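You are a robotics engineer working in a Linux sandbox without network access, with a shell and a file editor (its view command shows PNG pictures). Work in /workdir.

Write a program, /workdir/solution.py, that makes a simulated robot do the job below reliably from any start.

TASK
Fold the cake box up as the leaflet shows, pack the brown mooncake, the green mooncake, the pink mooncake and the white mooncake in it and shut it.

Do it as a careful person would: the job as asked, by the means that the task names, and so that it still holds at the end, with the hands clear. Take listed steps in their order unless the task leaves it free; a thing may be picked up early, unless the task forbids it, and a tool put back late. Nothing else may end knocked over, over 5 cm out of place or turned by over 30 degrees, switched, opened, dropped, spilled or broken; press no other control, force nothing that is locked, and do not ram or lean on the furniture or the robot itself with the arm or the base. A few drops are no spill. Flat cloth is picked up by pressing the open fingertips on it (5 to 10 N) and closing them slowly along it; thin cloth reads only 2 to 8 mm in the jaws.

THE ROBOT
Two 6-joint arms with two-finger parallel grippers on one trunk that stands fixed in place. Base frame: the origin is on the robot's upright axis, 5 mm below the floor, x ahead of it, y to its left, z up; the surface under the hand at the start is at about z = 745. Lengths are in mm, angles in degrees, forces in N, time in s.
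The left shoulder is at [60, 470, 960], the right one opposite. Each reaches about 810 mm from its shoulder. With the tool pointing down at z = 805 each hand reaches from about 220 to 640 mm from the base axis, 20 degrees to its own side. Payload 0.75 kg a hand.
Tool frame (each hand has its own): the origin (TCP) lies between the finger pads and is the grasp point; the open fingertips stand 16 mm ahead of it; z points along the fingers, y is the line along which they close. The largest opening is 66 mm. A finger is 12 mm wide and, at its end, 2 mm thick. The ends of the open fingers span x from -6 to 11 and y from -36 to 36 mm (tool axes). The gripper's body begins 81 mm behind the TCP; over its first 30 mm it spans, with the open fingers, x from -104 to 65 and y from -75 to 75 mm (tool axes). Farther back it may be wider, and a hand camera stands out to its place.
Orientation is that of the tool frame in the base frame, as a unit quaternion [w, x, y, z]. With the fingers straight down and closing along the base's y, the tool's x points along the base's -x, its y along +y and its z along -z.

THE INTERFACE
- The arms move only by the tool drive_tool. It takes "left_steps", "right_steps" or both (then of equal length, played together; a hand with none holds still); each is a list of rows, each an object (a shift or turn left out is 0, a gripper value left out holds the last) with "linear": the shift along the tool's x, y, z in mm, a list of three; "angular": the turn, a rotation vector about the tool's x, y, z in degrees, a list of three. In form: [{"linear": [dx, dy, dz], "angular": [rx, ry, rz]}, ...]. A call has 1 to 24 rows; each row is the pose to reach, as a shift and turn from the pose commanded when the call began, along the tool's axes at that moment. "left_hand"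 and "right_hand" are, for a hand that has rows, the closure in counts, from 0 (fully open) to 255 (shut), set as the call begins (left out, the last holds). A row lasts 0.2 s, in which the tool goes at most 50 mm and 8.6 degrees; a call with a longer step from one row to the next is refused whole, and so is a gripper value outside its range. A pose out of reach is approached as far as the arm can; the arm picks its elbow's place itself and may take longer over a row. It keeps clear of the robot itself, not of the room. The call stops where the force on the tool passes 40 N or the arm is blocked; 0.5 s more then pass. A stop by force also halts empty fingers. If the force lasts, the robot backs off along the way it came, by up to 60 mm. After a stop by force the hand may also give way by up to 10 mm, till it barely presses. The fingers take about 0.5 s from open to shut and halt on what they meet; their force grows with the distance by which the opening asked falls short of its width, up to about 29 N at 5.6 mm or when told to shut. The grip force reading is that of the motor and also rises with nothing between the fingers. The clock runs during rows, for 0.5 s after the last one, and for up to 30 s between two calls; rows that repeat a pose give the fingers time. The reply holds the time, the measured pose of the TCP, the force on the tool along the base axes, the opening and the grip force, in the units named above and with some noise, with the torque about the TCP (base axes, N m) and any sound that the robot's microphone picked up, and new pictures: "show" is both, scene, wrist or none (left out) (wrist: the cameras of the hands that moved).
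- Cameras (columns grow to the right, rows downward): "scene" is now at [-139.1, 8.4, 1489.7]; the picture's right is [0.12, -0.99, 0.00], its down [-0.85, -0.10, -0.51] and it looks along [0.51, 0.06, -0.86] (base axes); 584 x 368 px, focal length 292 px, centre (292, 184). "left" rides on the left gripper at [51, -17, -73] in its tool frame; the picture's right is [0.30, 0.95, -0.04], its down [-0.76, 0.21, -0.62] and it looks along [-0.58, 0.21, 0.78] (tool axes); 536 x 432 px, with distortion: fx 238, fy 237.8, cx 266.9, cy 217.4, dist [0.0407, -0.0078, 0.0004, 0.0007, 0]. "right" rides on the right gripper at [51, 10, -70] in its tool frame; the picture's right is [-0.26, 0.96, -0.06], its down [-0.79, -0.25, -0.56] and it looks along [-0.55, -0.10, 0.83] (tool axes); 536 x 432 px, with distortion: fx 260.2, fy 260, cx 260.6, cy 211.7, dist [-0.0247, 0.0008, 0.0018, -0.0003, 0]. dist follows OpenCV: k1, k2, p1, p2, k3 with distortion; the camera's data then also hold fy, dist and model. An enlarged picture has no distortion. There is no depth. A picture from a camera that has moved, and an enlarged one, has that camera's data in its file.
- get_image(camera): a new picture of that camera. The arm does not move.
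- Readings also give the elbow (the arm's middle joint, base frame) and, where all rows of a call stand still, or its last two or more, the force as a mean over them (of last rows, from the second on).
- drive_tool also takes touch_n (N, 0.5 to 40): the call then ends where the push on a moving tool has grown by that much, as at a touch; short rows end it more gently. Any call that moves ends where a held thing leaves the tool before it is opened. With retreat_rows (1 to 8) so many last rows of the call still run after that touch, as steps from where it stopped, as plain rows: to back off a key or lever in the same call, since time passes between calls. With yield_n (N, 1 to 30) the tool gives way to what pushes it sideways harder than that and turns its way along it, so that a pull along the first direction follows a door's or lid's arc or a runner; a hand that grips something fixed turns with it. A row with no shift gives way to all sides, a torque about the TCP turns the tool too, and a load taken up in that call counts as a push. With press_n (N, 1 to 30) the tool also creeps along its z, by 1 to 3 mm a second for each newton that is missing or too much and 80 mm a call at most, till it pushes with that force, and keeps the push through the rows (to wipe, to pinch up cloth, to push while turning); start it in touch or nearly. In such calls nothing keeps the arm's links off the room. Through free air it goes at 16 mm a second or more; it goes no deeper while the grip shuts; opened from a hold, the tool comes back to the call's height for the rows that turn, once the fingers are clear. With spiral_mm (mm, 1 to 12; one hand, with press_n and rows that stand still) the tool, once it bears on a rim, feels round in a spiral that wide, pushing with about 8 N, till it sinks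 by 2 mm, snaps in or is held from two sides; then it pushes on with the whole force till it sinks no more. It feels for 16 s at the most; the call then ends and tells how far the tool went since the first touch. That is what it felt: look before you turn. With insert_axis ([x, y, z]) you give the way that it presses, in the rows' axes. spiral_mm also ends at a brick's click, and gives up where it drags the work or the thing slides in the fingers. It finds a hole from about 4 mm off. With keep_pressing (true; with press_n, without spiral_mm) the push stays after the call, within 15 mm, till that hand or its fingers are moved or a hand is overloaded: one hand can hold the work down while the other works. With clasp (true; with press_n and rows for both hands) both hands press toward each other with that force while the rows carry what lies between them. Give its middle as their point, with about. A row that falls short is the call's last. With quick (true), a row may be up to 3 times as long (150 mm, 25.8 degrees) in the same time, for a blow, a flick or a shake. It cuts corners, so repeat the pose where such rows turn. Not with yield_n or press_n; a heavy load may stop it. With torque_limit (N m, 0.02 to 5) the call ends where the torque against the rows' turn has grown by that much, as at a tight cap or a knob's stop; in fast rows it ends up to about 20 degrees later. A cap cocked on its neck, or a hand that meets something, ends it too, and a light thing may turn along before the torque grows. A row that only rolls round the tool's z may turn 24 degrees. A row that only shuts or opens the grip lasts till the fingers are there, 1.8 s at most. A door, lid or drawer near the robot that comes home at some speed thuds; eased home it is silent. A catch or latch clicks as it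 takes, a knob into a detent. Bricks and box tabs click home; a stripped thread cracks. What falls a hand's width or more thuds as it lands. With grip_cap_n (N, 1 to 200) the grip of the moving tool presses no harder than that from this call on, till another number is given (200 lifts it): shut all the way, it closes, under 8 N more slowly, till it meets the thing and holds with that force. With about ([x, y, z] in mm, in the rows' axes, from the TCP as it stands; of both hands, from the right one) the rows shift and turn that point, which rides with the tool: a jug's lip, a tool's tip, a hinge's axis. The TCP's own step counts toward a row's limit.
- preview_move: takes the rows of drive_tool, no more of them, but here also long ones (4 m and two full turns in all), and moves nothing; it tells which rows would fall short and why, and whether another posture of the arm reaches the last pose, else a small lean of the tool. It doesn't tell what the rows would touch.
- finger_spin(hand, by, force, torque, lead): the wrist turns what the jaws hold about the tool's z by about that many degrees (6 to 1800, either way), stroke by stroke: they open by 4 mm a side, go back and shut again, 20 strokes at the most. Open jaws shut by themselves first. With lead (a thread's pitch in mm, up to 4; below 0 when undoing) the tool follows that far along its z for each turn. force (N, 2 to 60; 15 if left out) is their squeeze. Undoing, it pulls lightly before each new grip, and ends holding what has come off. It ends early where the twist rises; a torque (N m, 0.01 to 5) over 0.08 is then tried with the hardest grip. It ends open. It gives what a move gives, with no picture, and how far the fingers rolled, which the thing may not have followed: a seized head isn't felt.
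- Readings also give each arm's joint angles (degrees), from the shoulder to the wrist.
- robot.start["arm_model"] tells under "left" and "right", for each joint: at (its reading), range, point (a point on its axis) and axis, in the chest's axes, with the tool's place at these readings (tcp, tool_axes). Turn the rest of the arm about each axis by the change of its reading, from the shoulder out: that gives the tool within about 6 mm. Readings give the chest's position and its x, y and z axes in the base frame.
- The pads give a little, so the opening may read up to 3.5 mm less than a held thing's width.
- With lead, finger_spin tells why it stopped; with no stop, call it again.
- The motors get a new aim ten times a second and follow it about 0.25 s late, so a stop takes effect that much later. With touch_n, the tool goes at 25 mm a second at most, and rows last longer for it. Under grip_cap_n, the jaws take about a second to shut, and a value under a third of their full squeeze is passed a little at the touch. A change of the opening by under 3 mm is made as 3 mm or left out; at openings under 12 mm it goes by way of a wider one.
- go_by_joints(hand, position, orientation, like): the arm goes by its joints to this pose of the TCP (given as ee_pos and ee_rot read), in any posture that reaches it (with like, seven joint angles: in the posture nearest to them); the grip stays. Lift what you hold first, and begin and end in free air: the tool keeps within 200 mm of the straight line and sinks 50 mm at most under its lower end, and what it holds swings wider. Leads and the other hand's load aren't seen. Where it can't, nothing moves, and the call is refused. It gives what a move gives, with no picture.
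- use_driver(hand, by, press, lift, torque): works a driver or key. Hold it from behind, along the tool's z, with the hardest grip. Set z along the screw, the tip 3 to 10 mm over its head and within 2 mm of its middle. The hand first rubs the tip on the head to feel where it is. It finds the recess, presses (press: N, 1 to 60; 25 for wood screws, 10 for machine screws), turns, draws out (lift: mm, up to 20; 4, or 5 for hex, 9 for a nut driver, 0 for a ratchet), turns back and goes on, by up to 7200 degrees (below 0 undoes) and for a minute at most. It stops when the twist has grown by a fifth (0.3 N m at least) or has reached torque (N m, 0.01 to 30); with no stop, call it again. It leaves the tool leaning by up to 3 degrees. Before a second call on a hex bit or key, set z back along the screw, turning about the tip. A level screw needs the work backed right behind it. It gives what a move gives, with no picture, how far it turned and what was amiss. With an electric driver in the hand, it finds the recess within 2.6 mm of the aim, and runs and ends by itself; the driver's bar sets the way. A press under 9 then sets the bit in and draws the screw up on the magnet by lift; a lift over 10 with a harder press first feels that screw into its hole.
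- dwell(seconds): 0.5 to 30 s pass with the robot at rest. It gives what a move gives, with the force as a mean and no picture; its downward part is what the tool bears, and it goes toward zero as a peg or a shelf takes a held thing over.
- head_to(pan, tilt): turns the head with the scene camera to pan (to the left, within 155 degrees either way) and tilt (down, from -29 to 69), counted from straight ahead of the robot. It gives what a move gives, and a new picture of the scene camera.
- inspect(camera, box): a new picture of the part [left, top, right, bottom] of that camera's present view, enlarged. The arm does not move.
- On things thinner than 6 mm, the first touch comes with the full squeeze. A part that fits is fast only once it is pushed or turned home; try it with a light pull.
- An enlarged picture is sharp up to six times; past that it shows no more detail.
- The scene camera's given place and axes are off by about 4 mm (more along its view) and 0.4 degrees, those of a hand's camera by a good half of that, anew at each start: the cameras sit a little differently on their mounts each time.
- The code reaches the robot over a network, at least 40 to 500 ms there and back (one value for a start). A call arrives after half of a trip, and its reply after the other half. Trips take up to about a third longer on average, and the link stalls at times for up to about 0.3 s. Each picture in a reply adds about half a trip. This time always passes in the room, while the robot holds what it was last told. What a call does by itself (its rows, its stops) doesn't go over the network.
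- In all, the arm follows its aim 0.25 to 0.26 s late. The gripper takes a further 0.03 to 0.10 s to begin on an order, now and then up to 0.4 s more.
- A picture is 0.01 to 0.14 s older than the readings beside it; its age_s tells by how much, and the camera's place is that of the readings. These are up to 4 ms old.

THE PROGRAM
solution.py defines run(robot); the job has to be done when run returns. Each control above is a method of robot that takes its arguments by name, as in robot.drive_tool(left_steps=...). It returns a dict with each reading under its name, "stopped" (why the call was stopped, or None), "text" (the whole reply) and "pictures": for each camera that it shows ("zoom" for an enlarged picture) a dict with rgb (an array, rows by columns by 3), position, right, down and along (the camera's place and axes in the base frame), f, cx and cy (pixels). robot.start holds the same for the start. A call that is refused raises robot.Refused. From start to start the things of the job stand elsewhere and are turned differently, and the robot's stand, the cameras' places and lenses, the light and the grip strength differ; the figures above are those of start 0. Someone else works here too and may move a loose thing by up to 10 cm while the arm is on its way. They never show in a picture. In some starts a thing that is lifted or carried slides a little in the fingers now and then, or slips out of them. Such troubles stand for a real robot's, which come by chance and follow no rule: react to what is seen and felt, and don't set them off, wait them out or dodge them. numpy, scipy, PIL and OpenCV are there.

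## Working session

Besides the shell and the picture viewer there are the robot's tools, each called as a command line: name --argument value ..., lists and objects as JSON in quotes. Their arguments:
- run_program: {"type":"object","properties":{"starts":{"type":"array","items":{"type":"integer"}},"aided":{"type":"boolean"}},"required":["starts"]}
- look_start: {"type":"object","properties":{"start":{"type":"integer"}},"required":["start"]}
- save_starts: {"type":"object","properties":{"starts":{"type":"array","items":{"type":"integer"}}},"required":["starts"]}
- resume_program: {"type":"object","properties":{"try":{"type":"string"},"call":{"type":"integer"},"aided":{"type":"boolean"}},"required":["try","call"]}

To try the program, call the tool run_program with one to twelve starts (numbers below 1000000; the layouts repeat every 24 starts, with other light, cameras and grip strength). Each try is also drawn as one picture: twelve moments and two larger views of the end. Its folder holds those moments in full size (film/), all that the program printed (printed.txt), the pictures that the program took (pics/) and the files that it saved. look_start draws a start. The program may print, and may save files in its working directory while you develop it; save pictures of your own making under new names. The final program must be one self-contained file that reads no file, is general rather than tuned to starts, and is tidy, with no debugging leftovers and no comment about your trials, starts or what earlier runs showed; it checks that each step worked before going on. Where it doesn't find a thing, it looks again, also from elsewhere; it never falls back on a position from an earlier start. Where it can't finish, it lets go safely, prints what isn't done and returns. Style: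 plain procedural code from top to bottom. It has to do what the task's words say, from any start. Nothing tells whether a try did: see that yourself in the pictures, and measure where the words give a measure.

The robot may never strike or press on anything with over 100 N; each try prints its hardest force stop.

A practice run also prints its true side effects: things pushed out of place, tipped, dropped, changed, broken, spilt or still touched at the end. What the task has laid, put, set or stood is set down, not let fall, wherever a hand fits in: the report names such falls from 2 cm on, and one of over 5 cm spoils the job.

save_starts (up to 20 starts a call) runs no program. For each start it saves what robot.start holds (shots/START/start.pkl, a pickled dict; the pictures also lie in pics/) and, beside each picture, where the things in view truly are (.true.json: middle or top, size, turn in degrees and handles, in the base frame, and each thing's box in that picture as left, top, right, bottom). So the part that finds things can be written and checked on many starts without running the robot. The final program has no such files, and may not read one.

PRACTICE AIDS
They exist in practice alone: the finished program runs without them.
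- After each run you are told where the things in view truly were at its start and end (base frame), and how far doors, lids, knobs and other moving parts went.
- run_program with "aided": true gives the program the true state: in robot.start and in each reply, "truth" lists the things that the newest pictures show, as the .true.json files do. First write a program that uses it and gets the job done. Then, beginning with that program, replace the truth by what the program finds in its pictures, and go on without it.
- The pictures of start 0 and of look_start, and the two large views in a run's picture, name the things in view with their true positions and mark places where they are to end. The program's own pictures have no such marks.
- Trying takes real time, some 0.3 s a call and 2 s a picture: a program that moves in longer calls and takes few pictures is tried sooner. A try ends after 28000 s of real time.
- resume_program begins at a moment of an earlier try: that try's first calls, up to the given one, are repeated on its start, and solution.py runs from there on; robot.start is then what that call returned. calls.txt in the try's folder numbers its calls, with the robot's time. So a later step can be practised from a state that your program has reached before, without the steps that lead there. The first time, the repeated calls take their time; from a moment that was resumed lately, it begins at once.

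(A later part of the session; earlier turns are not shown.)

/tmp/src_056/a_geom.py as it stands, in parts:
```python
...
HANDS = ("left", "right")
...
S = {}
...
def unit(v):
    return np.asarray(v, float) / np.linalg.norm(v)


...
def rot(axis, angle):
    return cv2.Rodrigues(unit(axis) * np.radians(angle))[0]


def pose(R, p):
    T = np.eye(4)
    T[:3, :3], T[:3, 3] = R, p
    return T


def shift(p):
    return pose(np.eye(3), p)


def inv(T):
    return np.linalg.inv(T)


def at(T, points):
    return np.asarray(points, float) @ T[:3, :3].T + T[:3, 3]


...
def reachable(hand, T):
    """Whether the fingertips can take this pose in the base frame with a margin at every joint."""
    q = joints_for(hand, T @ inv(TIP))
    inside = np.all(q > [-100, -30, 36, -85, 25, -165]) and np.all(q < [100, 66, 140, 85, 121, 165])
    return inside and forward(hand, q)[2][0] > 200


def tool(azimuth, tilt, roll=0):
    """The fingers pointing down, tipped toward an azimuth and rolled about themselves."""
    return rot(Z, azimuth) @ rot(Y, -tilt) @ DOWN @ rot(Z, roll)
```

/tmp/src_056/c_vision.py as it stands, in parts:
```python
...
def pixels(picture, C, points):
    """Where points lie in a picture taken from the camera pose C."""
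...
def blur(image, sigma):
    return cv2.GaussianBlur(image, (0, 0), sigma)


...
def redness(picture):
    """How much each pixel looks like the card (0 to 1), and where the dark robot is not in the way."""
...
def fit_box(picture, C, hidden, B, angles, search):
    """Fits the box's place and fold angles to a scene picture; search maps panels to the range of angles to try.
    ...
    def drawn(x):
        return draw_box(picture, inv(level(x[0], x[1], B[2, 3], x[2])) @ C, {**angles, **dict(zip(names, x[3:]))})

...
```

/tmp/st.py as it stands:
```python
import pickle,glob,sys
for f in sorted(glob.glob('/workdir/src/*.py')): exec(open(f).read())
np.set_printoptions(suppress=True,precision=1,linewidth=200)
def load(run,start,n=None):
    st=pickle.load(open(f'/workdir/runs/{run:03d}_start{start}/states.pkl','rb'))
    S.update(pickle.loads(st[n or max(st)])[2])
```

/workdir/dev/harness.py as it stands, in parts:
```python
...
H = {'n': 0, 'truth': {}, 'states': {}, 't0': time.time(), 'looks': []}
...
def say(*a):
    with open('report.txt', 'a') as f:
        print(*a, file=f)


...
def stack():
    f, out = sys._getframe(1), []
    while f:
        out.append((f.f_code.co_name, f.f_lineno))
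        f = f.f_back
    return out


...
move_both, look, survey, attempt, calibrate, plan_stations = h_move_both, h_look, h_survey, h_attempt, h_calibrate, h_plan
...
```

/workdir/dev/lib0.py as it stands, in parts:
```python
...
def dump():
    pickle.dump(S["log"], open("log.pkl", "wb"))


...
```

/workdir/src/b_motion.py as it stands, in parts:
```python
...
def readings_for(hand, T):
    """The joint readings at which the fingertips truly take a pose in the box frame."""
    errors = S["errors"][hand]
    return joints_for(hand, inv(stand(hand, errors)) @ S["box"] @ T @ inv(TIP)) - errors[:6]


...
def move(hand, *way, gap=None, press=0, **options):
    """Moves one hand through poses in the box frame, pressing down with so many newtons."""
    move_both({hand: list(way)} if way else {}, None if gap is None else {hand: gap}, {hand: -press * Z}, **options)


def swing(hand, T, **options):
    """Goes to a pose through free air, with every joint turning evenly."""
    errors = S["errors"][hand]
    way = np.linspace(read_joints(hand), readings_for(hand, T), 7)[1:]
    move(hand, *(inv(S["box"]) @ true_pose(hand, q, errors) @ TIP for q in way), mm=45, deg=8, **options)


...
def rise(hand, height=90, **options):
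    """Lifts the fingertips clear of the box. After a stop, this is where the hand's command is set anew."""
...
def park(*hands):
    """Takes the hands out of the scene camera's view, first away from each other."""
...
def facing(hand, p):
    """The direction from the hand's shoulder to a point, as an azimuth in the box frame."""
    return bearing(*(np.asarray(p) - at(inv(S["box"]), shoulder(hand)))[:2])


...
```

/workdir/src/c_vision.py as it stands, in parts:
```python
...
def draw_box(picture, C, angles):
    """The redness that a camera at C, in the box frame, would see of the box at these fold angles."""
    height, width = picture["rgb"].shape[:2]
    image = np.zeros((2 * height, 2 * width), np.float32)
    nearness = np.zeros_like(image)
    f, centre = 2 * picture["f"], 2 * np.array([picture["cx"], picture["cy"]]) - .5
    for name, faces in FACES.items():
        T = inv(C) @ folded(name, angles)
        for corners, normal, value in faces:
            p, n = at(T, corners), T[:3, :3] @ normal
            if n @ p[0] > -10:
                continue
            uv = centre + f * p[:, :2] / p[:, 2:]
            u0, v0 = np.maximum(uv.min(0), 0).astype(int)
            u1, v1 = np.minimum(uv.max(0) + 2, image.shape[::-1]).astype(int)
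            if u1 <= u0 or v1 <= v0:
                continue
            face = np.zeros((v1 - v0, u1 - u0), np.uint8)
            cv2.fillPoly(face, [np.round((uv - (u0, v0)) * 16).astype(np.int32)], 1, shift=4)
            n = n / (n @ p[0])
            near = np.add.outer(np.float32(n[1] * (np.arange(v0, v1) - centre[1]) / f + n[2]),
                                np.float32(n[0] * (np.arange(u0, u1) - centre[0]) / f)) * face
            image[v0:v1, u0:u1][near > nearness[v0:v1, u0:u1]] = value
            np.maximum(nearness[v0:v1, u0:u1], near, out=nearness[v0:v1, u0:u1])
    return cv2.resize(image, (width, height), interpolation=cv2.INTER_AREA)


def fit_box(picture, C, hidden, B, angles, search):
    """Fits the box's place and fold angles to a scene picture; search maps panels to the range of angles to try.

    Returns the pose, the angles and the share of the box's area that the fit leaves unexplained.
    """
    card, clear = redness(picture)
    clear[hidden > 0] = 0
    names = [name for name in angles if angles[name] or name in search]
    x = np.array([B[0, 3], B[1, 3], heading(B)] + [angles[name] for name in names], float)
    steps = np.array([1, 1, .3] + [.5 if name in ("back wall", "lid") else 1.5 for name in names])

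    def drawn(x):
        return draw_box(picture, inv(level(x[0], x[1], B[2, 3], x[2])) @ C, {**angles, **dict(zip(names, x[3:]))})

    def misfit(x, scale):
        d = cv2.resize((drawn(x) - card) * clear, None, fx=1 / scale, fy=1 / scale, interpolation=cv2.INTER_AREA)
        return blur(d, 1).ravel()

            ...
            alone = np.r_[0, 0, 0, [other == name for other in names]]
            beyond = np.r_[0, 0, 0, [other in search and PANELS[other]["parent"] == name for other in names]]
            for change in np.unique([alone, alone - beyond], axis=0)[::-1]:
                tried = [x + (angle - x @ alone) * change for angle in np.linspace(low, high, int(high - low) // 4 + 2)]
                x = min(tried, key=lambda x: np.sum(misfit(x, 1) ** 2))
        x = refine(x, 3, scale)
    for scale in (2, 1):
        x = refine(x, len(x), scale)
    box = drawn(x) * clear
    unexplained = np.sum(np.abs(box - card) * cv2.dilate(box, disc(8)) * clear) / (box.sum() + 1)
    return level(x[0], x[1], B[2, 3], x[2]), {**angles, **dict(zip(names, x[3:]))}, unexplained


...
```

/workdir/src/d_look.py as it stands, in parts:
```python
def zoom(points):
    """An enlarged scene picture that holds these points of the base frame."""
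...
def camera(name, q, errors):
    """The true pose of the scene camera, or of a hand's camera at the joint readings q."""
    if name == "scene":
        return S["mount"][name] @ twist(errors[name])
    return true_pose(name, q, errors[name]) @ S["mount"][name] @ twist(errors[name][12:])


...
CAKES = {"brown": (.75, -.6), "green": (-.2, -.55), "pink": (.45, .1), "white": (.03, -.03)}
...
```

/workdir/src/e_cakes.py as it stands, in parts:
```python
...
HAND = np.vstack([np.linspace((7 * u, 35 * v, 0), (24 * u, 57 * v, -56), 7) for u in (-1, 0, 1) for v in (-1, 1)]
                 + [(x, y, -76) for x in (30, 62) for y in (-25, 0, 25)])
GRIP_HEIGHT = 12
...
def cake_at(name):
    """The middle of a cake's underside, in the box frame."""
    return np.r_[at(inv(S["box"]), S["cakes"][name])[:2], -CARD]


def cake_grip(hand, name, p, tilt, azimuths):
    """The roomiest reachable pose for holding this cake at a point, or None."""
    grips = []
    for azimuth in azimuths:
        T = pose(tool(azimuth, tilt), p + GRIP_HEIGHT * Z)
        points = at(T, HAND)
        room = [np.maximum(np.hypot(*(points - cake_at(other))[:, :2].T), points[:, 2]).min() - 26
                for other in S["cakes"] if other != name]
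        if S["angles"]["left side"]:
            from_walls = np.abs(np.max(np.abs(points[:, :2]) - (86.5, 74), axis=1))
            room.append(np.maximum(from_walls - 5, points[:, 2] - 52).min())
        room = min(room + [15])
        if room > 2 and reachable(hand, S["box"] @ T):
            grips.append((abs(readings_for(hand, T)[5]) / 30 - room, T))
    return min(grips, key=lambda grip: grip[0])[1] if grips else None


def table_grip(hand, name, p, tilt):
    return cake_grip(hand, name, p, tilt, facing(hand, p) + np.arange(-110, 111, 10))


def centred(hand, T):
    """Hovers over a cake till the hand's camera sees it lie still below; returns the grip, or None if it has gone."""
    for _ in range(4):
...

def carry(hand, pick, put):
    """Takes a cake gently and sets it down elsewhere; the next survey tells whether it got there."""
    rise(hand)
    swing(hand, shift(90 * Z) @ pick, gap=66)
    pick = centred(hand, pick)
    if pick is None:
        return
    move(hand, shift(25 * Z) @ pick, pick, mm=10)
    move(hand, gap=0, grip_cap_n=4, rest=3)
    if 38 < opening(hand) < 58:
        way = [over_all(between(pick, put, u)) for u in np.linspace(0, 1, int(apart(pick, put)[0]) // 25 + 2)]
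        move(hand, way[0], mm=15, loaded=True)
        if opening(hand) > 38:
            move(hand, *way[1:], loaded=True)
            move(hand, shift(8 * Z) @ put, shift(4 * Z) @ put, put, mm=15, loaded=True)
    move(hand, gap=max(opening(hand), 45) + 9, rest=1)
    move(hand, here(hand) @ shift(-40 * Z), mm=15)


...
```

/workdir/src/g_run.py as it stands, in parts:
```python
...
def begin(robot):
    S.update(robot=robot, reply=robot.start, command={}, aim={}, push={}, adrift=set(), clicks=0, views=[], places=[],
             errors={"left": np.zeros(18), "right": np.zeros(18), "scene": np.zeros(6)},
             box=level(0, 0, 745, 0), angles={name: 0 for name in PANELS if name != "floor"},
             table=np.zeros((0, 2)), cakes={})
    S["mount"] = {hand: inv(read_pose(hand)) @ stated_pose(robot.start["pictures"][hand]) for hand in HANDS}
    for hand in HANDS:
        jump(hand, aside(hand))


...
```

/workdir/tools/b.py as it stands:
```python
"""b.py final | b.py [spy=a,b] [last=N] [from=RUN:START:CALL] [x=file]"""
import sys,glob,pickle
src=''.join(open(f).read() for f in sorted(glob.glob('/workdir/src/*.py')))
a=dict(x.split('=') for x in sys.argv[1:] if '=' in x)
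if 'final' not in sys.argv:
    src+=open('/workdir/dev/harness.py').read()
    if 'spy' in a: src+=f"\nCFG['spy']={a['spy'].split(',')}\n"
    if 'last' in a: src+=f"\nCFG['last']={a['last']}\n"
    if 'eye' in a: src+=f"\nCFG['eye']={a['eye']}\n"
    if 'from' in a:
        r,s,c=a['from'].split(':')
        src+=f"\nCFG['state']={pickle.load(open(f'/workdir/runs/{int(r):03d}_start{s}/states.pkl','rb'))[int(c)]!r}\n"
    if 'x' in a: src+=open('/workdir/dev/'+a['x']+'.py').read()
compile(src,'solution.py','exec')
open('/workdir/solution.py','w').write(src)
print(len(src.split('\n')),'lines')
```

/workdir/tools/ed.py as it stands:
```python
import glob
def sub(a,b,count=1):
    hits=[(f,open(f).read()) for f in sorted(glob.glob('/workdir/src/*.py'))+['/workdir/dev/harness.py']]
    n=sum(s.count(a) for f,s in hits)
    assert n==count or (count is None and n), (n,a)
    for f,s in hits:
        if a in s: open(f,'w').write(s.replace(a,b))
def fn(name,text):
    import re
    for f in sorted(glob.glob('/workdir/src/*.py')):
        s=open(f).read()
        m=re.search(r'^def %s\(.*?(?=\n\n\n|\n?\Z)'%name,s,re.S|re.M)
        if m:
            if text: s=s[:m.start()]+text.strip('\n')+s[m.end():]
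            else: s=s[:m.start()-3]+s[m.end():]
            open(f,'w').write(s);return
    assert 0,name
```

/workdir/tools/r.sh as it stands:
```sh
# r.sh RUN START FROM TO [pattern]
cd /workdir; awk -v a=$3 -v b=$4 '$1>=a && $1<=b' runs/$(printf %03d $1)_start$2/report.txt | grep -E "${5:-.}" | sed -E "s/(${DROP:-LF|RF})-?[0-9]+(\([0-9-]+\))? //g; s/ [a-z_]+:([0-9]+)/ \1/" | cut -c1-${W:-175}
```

```bash
cd /workdir && cat > /tmp/p.py <<'E'
import sys;sys.path.insert(0,'tools')
from ed import *
sub('''    clear[hidden > 0] = 0
''','''    card = np.minimum(card / np.median(np.r_[card[card > .5], 1]), 1)
    clear[hidden > 0] = 0
''')
sub('''np.sum(np.abs(box - card) * cv2.dilate''','''np.sum((np.abs(box - card) > .5) * cv2.dilate''')
E
python3 /tmp/p.py; cat > /tmp/v8.py <<'E'
exec(open('/tmp/st.py').read())
run=sys.argv[1]
for s in sys.argv[2:]:
    out=[]
    for l in pickle.load(open(f'/workdir/runs/{run}_start{s}/looks.pkl','rb')):
        if not l['search']: continue
        B,a=l['before'];a.update({k:np.mean(v) for k,v in l['search'].items()})
        B2,a2,m=fit_box(l['pic'],l['C'],np.unpackbits(l['hidden']).reshape(368,584),B,a,l['search'])
        T=l['truth']
        out.append(f"{m*1000:.0f}"+''.join(f"[{l['n']} {k} {a2[k]:.0f}({T[k]['now']:.0f})]" for k in a2 if k in T and k!='wall top' and T[k]['n']>=l['n']-2 and abs(a2[k]-T[k]['now'])>4))
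    print(s,*out)
E
(python3 /tmp/v8.py 058 1 2 5 & python3 /tmp/v8.py 058 3 6 0; python3 /tmp/v8.py 056 13; wait); for s in 1 3; do DROP=XX W=150 sh tools/r.sh 58 $s 160 900 ' L ' | awk '{k=$3; if(k!=829) print}' | sed 's/| box.*//; s/ L / /; s/ t[0-9]* at//' | awk '{o=$1" "$2" "$3; for(i=5;i<=NF;i++){n=$i; sub(/-?[0-9].*/,"",n); v=$i; sub(/^[A-Z]+/,"",v); v=v+0; if((v-p[n])^2>12) {o=o" "$i; p[n]=v}}; printf "%s; ", o}'; echo; done
```

```text
3 4 5 6 5 7 6 6 5 5[423 inner wall 60(44)] 93[447 inner wall 130(120)][447 left side 79(88)][447 left front ear 85(90)][447 right front ear 84(90)] 12[466 inner wall 99(95)][466 left side 79(89)][466 left front ear 84(90)][466 right front ear 84(90)] 14[495 left side 80(89)][495 left front ear 82(90)] 15[518 left side 81(89)] 11[532 left side 83(89)] 10[561 left side 84(89)] 3 2 4[648 right front ear 84(91)] 5[660 back wall 33(39)]
6 3 4 4 3 3 7 6 6 5 6 5
0 4 5 13[235 left side 103(78)][235 left front ear -9(-5)][235 left back ear -11(-5)] 15[257 left side 105(78)][257 left front ear -11(-5)][257 left back ear -12(-5)] 13[279 left side 107(78)][279 left front ear -12(-5)][279 left back ear -12(-5)] 13[301 left side 110(78)][301 left front ear -14(-5)][301 left back ear -13(-5)] 14[323 left side 110(78)][323 left front ear -13(-5)][323 left back ear -15(-5)] 13[345 left side 111(77)][345 left front ear -14(-5)][345 left back ear -15(-5)] 12[367 left side 111(77)][367 left front ear -13(-5)][367 left back ear -14(-5)] 12[374 left side 114(77)][374 left front ear -14(-5)][374 left back ear -16(-5)]
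1 4 6 6 6 5 6 6 7 6 6 6 5 5 55[502 inner wall 129(122)][502 left front ear 85(90)][502 right front ear 84(90)] 2[526 left front ear 85(90)][526 right front ear 84(90)] 2[553 left front ear 85(90)] 3 3[621 right front ear 84(90)] 2 2 1[746 right front ear 83(90)] 10[758 back wall 34(41)][758 lid flap 62(58)][758 right front ear 86(90)] 9[827 inner wall 90(96)][827 left front ear 85(90)][827 left back ear 85(90)] 11
2 5 6 7 6 6 6 7 7
5 5 7 5 5 4 5 5 5 5 5 5 5
13 2[691 right front ear 85(90)] 2[708 left front ear 85(90)][708 right front ear 84(90)] 29[786 left back ear 85(90)][786 right front ear 84(90)][786 right back ear 86(90)] 66[822 inner wall 87(95)][822 lid flap 93(88)][822 right front ear 84(90)]
168 723 398,166,-2; 198 1172 404,164,-3 LS65; 217 1172 441,162,-1 LS78; 237 1172 480,163,3 LS86 LF-15 LB-16; 258 1172 466,163,3; 280 1172 424,165,2; 319 1172 418,166,2 RS63; 342 1172 417,166,2 RS86 RF-8 RB-10; 363 1084 396,4,0; 380 1084 390,-16,-1; 394 1214 390,-16,-1 LS81 LF86; 404 1214 390,-16,-1 RS81 RF85; 420 1214 388,-12,0 LB85; 430 1214 391,-12,-1 RB85; 462 1274 392,-9,-1 WT-5(-0) IW31; 478 1274 393,-7,-1 WT-1 IW49; 502 1247 394,-14,-1 LS86 RS89 FW91 WT55 IW129(122); 526 1279 393,-13,-1 WT91(84) IW96; 553 1172 394,-15,-1 LW50; 577 1172 395,-16,-2 WT95(84) LW92; 621 1172 391,-13,-1 RW69; 644 1172 392,-12,-1 RW92; 671 1172 393,-14,-1 FL57; 689 1084 388,-18,-1; 746 1348 389,-15,-1 IW92(96) BW12 LID7; 758 1361 384,-21,-2 BW34(41) LID15 RW88 FL62(58); 827 1373 380,-22,-3 BW91 LID61 FL58; 849 1407 378,-27,-4 LID91 FL68; 
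177 1172 441,177,41 LS61; 200 1172 443,177,41 LS84 LF-8 LB-7; 238 1172 442,174,41 RS62; 261 1172 440,173,41 RS84 RF-4; 303 1084 430,5,38; 320 1084 394,-25,7; 337 1084 390,-26,2; 351 1214 390,-27,2 LS80 LF85; 361 1214 391,-27,2 RS80 RF85; 377 1214 388,-24,3 LB86; 387 1214 391,-24,2 RB86; 423 1274 393,-19,1 WT4(20) IW60(44); 447 1247 394,-21,1 RS89 FW91 WT58(55) IW130(120); 466 1279 393,-20,1 WT78(84) IW99(95); 495 1172 404,-24,-2 LW55; 518 1172 405,-25,-2 WT73(84) LW93; 532 1172 407,-27,-2; 561 1172 408,-26,-1 LS84(89) WT77 RW57; 584 1172 408,-27,-1 RW92; 614 1172 411,-30,-1 LS88 WT84 IW95 FL62; 633 1084 394,-23,1 WT89(84); 648 1348 394,-21,1 BW13; 660 1361 401,-28,0 WT93(84) BW33(39) LID7 FL66(62); 
```

```bash
cd /workdir && cat > /tmp/v9.py <<'E'
exec(open('/tmp/st.py').read())
ims=[]
for s,n in ((0,235),(3,423)):
    l=[l for l in pickle.load(open(f'/workdir/runs/058_start{s}/looks.pkl','rb')) if l['n']==n][0]
    p=l['pic'];card,clear=redness(p)
    r=blur(p['rgb'][...,0].astype(np.float32),.7);b=r/np.percentile(r[card>.7],70)
    ims.append(np.hstack([p['rgb'][...,::-1],np.dstack([card*255]*3),np.dstack([np.clip(card*b,0,1.2)*210]*3)])[40:340])
    print(l['search'])
cv2.imwrite('/tmp/a.png',np.uint8(np.vstack(ims)))
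E
python3 /tmp/v9.py
```

```text
{'right side': (0, 80), 'right front ear': (-4, 4), 'right back ear': (-4, 4)}
{'wall top': (0, 32), 'inner wall': (0, 64)}
```

View /tmp/a.png

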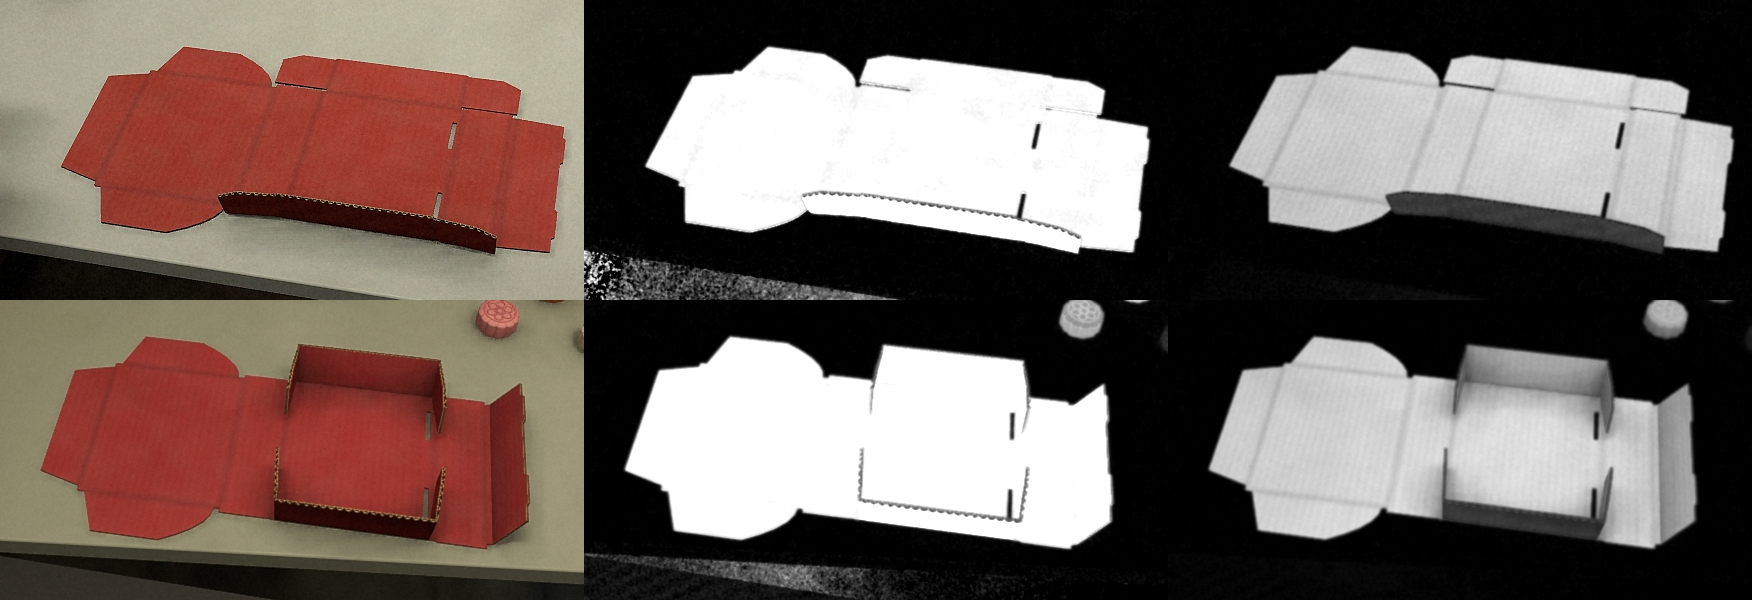

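```bash
cd /workdir && cat > /tmp/p.py <<'E'
import sys;sys.path.insert(0,'tools')
from ed import *
sub('"""The redness that a camera','"""The redness and the shade that a camera')
sub('''    image = np.zeros((2 * height, 2 * width), np.float32)
    nearness = np.zeros_like(image)
''','''    nearness = np.zeros((2 * height, 2 * width), np.float32)
    image = np.dstack([nearness, nearness])
''')
sub('image.shape[::-1]).astype(int)','nearness.shape[::-1]).astype(int)')
sub('''            image[v0:v1, u0:u1][near > nearness[v0:v1, u0:u1]] = value
''','''            shade = value * min(.4 - .4 * C[2, :3] @ n, .55)
            image[v0:v1, u0:u1][near > nearness[v0:v1, u0:u1]] = value, shade
''')
sub('''    clear[hidden > 0] = 0
    names = [name for name in angles if angles[name] or name in search]
''','''    red = blur(picture["rgb"][..., 0].astype(np.float32), .7)
    shade = .8 * card * np.clip(1 - red / np.percentile(np.r_[red[card > .7], 255], 75), 0, 1)
    seen, names = np.float32(np.dstack([card, shade])), list(search)
    clear[hidden > 0] = 0
''')
sub('''        d = cv2.resize((drawn(x) - card) * clear, None, fx=1 / scale, fy=1 / scale, interpolation=cv2.INTER_AREA)
        return blur(d, 1).ravel()''','''        d = (drawn(x) - seen) * clear[..., None]
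        return blur(cv2.resize(d, None, fx=1 / scale, fy=1 / scale, interpolation=cv2.INTER_AREA), 1).ravel()''')
sub('box = drawn(x) * clear','box = drawn(x)[..., 0] * clear')
E
python3 /tmp/p.py; cat > /tmp/v8.py <<'E'
exec(open('/tmp/st.py').read())
import time
run=sys.argv[1]
for s in sys.argv[2:]:
    out=[];t=time.time();P=[]
    for l in pickle.load(open(f'/workdir/runs/{run}_start{s}/looks.pkl','rb')):
        if not l['search']: continue
        T=l['truth']
        B,a=l['before'];a.update({k:T[k]['now'] for k in a if k in T and T[k]['n']>=l['n']-2 and a[k]});a.update({k:np.mean(v) for k,v in l['search'].items()})
        B2,a2,m=fit_box(l['pic'],l['C'],np.unpackbits(l['hidden']).reshape(368,584),B,a,l['search'])
        if T['cake box']['n']==l['n']: P.append(np.array(T['cake box']['centre'][:2])-B2[:2,3])
        out.append(f"{m*1000:.0f}"+''.join(f"[{l['n']} {k} {a2[k]:.0f}({T[k]['now']:.0f})]" for k in l['search'] if k in T and T[k]['n']>=l['n']-2 and abs(a2[k]-T[k]['now'])>3))
    print(s,*out,'t%.1f'%((time.time()-t)/len(out)),'pos',np.mean(P,0),np.ptp(P,axis=0))
E
(python3 /tmp/v8.py 058 1 2  & python3 /tmp/v8.py 058 3 0; python3 /tmp/v8.py 056 13; wait)
```

```text
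3 4 4 6 5 8 8 7 6 7 80[447 inner wall 131(120)] 3[466 wall top 91(84)] 3 3 5 4 4 5 4 8[660 back wall 33(39)] t3.0 pos [-4.5  2.1] [2.6 1.3]
0 5 7 6 6 6 5 5 7 5 5 t3.9 pos [ 2.2 -2.9] [1.4 0.9]
1 5 7 13 6 6 6[319 right side 65(61)] 6 7 8 6 6 6[462 wall top -3(-0)] 6[478 wall top -6(0)][478 inner wall 54(49)] 52[502 wall top 61(55)][502 inner wall 130(122)] 3[526 wall top 89(84)][526 inner wall 99(95)] 3 4 4 3 3 2 4[758 back wall 37(41)] 11 11 t3.0 pos [1.2 2.3] [1.7 1.4]
2 5 7 6 7 6 17[251 left back ear -13(-10)] 8 8 t3.4 pos [-2.6  4.4] [1.7 0.6]
13 3[691 lid 5(2)] 4[708 lid 7(3)] 31 71[822 lid 97(92)] t2.7 pos [-3.2 -0.7] [0.9 0.5]
```

```bash
cd /workdir && cat > /tmp/p.py <<'E'
import sys;sys.path.insert(0,'tools')
from ed import *
sub('''                 + [(x, y, -76) for x in (30, 62) for y in (-25, 0, 25)])''','''                 + [(x, y, z) for x, z in ((30, -76), (62, -76), (-104, -105)) for y in (-25, 0, 25)])''')
fn('cake_grip','''def room(name, T):
    """How far a hand that holds this cake at a pose keeps from the other cakes, the table and the box's walls."""
    points = at(T, HAND)
    gaps = [np.maximum(np.hypot(*(points - cake_at(other))[:, :2].T) - 26, points[:, 2] - 26 - 24 * (other in S["tipped"]))
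            for other in S["cakes"] if other != name]
    if S["angles"]["left side"]:
        from_walls = np.abs(np.max(np.abs(points[:, :2]) - (86.5, 74), axis=1))
        gaps.append(np.maximum(from_walls - 5, points[:, 2] - 52))
    return min(np.min(gaps + [points[:, 2] + 8]), 15)
''')
fn('table_grip','''def table_grip(hand, name, p, tilt):
    """The roomiest reachable pose for holding this cake at a point, or None."""
    grips = [pose(tool(facing(hand, p) + turn, tilt), p + GRIP_HEIGHT * Z) for turn in range(-110, 111, 10)]
    return min((T for T in grips if room(name, T) > 2 and reachable(hand, S["box"] @ T)),
               key=lambda T: abs(readings_for(hand, T)[5]) / 30 - room(name, T), default=None)
''')
sub('''def carry(hand, pick, put):''','''def carry(hand, pick, put, upright=True):''')
sub('''    pick = centred(hand, pick)
''','''    pick = centred(hand, pick) if upright else pick
''')
sub('move(hand, shift(25 * Z) @ pick, pick, mm=10)','move(hand, shift(35 * Z) @ pick, pick, mm=10, rest=2)')
sub('cakes={})','cakes={}, tipped={})')
E
python3 /tmp/p.py; cat > dev/x_tumble.py <<'E'

DATA = []
def shots(state):
    park(*HANDS)
    C, z = camera("scene", None, S["errors"]), S["box"][2, 3]
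    wide = [zoom([(x, y, z) for x in (230, 780) for y in ys]) for ys in ((130, 650), (-440, 200))]
    near = {}
    for k in state:
        t = H['truth'][k + ' mooncake']
        near[k] = (zoom([t['centre']]), dict(t), S['box'][:3, :3] @ state[k])
    say(H['n'], 'D', *(f"{k} {near[k][1]['tilt']}" for k in near))
    DATA.append(dict(wide=wide, near=near, C=C, box=S['box'], angles=dict(S['angles'])))
    pickle.dump(DATA, open('tumble.pkl', 'wb'))

def pack_cakes():
    S['tipped'] = {}
    survey()
    off = np.mean([S['cakes'][k] - H['truth'][k + ' mooncake']['centre'] for k in CAKES], 0) * (1, 1, 0)
    mid = lambda k: at(inv(S['box']), H['truth'][k + ' mooncake']['centre'] + off)
    spots = {'white': (330, -330), 'pink': (480, -200), 'green': (470, -340), 'brown': (330, -195)}
    spots = {k: at(inv(S['box']), [*v, 0]) * (1, 1, 0) for k, v in spots.items()}
    state = {k: Z for k in spots}
    rng = np.random.default_rng(1)

    def turn(k, want, p):
        n, c, best = state[k], mid(k), None
        picks = []
        for az, tilt, s in product(range(0, 360, 10), (1, 15, 30, 45), (1, -1)):
            d = tool(az, tilt)[:, 2]
            y = s * unit(np.cross(d, n))
            T = pose(np.stack([np.cross(y, d), y, d], 1), c + (2 * Z if abs(n[2]) > .5 else 3 * d))
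            if abs(y[2]) < .2 and reachable('right', S['box'] @ T) and room(k, T) > 8:
                picks.append(T)
        puts = [T for az, tilt, roll in product(range(0, 360, 10), (1, 15, 30, 42, 52), (0, 180))
                for T in [pose(tool(az, tilt, roll), p + 20 * Z)] if reachable('right', S['box'] @ T) and room(k, T) > 8]
        if not picks or not puts:
            return say(H['n'], 'D no way', k)
        pick, put = max(product(picks, puts), key=lambda g: g[1][:3, :3] @ g[0][:3, :3].T @ n @ want - .01 * (g[0][2, 2] + g[1][2, 2]))
        rise('right', 120)
        swing('right', shift(100 * Z) @ pick, gap=66)
        move('right', shift(35 * Z) @ pick, pick, mm=15, rest=2)
        move('right', gap=0, grip_cap_n=4, rest=3)
        move('right', shift(100 * Z) @ pick, loaded=True)
        swing('right', shift(100 * Z) @ put, loaded=True)
        move('right', shift(10 * Z) @ put, put, mm=15, loaded=True)
        move('right', gap=60, rest=1)
        rise('right', 120)
        m = put[:3, :3] @ pick[:3, :3].T @ n
        state[k] = unit(m * (1, 1, 0)) if abs(m[2]) < .45 else np.sign(m[2]) * Z
        S['cakes'][k] = at(S['box'], p + 23 * Z)
        S['tipped'][k] = 1

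    for r in range(7):
        for i, k in enumerate(spots):
            want = rot(Z, r * 70 + i * 95) @ X if r != 4 else -Z
            p = spots[k] if r < 5 or (i + r) % 2 else np.array([(-35, -20, 2), (35, 25, 2)][i // 2])
            if r == 6 and (i + r) % 2 == 0:
                continue
            attempt(['right'], turn, k, want, p)
        if r == 6:
            for i, k in ((0, 'white'), (1, 'green')):
                attempt(['right'], turn, k, rot(Z, 200 + i * 95) @ X, np.array([(-35, -20, 2), (35, 25, 2)][i]))
        shots(state)
E
python3 tools/b.py last=6 from=58:3:660 x=x_tumble
```

```text
1711 lines
```

resume_program --try "058_start3" --call 660 --aided true

```text
start 3: the program ran to its end; ended at 2007 s after 244 calls; force stops 1, the hardest at 40 N; side effects: mooncake green was dropped, not set down; picture: runs/060_start3/film.png
truly, at the start (base frame, mm): cake box middle [385.0, 264.0, 747.0], turned 44.0 degrees; brown mooncake middle [541.0, -91.0, 758.0], turned -8.0 degrees; cake box inside top [384.0, 265.0, 749.0], turned 44.0 degrees; green mooncake middle [366.0, -144.0, 758.0], turned 115.0 degrees; pink mooncake middle [420.0, -7.0, 758.0], turned -58.0 degrees; white mooncake middle [510.0, -311.0, 758.0], turned -84.0 degrees; cake box left side middle [304.0, 186.0, 747.0], turned to 0.0 degrees (shut 90.0, open 0.0); cake box left front ear middle [375.0, 112.0, 747.0], turned to -0.0 degrees (shut 90.0, open 0.0); cake box left back ear middle [233.0, 260.0, 747.0], turned to 0.0 degrees (shut 90.0, open 0.0); cake box front wall middle [455.0, 190.0, 747.0], turned to -0.0 degrees (shut 90.0, open 0.0); cake box back wall middle [314.0, 338.0, 747.0], turned to -0.0 degrees (shut 90.0, open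 0.0); cake box wall top middle [475.0, 169.0, 747.0], turned to -0.0 degrees (shut 90.0, open 0.0); cake box inner wall middle [495.0, 148.0, 747.0], turned to -0.0 degrees (shut 90.0, open 0.0); cake box left lid wing middle [171.0, 340.0, 747.0], turned to 0.0 degrees (shut 90.0, open 0.0); cake box right side middle [466.0, 341.0, 747.0], turned to -0.0 degrees (shut 90.0, open 0.0); cake box lid middle [247.0, 408.0, 747.0], turned to -0.0 degrees (shut 90.0, open 0.0)
truly, at the end (base frame, mm): cake box middle [396.0, -25.0, 747.0], turned 1.0 degrees; brown mooncake middle [430.0, -2.0, 761.0], turned 108.0 degrees; cake box inside top [396.0, -23.0, 749.0], turned 1.0 degrees; green mooncake middle [754.0, -32.0, 769.0], turned 60.0 degrees; pink mooncake middle [372.0, -45.0, 761.0], turned -63.0 degrees; white mooncake middle [382.0, -47.0, 796.0], turned -152.0 degrees; cake box lid flap middle [393.0, 197.0, 891.0], turned to 62.4 degrees (shut 90.0, open 0.0); cake box left lid wing middle [314.0, 135.0, 842.0], turned to 93.7 degrees (shut 90.0, open 0.0)
truly, parts that move: cake box left side turns from 90 (shut) to 0 (open) degrees: 0 at the start, 0 to 144.7 on the way, 89 at the end; cake box left front ear turns from 90 (shut) to 0 (open) degrees: -0 at the start, -23.1 to 147.8 on the way, 89.6 at the end; cake box left back ear turns from 90 (shut) to 0 (open) degrees: 0 at the start, -23.1 to 148.4 on the way, 85 at the end; cake box front wall turns from 90 (shut) to 0 (open) degrees: -0 at the start, -2.1 to 92.5 on the way, 89.5 at the end; cake box back wall turns from 90 (shut) to 0 (open) degrees: -0 at the start, -2.1 to 90 on the way, 39.4 at the end; cake box wall top turns from 90 (shut) to 0 (open) degrees: -0 at the start, -0.1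 to 84.3 on the way, 84.2 at the end; cake box inner wall turns from 90 (shut) to 0 (open) degrees: -0 at the start, -0 to 120.5 on the way, 95 at the end; cake box left lid wing turns from 90 (shut) to 0 (open) degrees: 0 at the start, 0 to 160.3 on the way, 93.7 at the end
done
```

```bash
cd /workdir && W=130 sh tools/r.sh 60 3 0 1900 ' D |!!' | head -30; cat > /tmp/w1.py <<'E'
exec(open('/tmp/st.py').read())
D=pickle.load(open('runs/060_start3/tumble.pkl','rb'))
cols=[]
for d in D:
    col=[]
    for k,(p,t,n) in d['near'].items():
        u,v=pixels(p,d['C'],t['centre']).astype(int);im=p['rgb'][...,::-1].copy()
        q=pixels(p,d['C'],t['centre']+45*n).astype(int);cv2.circle(im,q,3,(255,0,0),-1)
        col.append(cv2.getRectSubPix(im,(170,150),(float(u),float(v))))
    cols.append(np.vstack(col))
cv2.imwrite('/tmp/a.png',np.hstack(cols))
E
python3 /tmp/w1.py
```

```text
668 !! 1690 stopped in row 4 (right hand): the held thing left the tool; the commanded pose is now the measured one
668 !! attempt failed turn stopped in row 4 (right hand): the held thing left the tool; the commanded pose 
705 D white 90 pink 90 green 0 brown 90
745 D white 90 pink 90 green 90 brown 90
768 !! 1690 stopped in row 4 (right hand): the held thing left the tool; the commanded pose is now the measured one
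768 !! attempt failed turn stopped in row 4 (right hand): the held thing left the tool; the commanded pose 
787 D white 90 pink 90 green 90 brown 90
803 D no way green
820 D white 90 pink 90 green 90 brown 90
836 D no way green
854 D white 90 pink 180 green 90 brown 180
870 D no way green
888 D white 90 pink 180 green 90 brown 180
888 D no way pink
888 D no way brown
896 D no way green
904 D white 90 pink 180 green 90 brown 180
```

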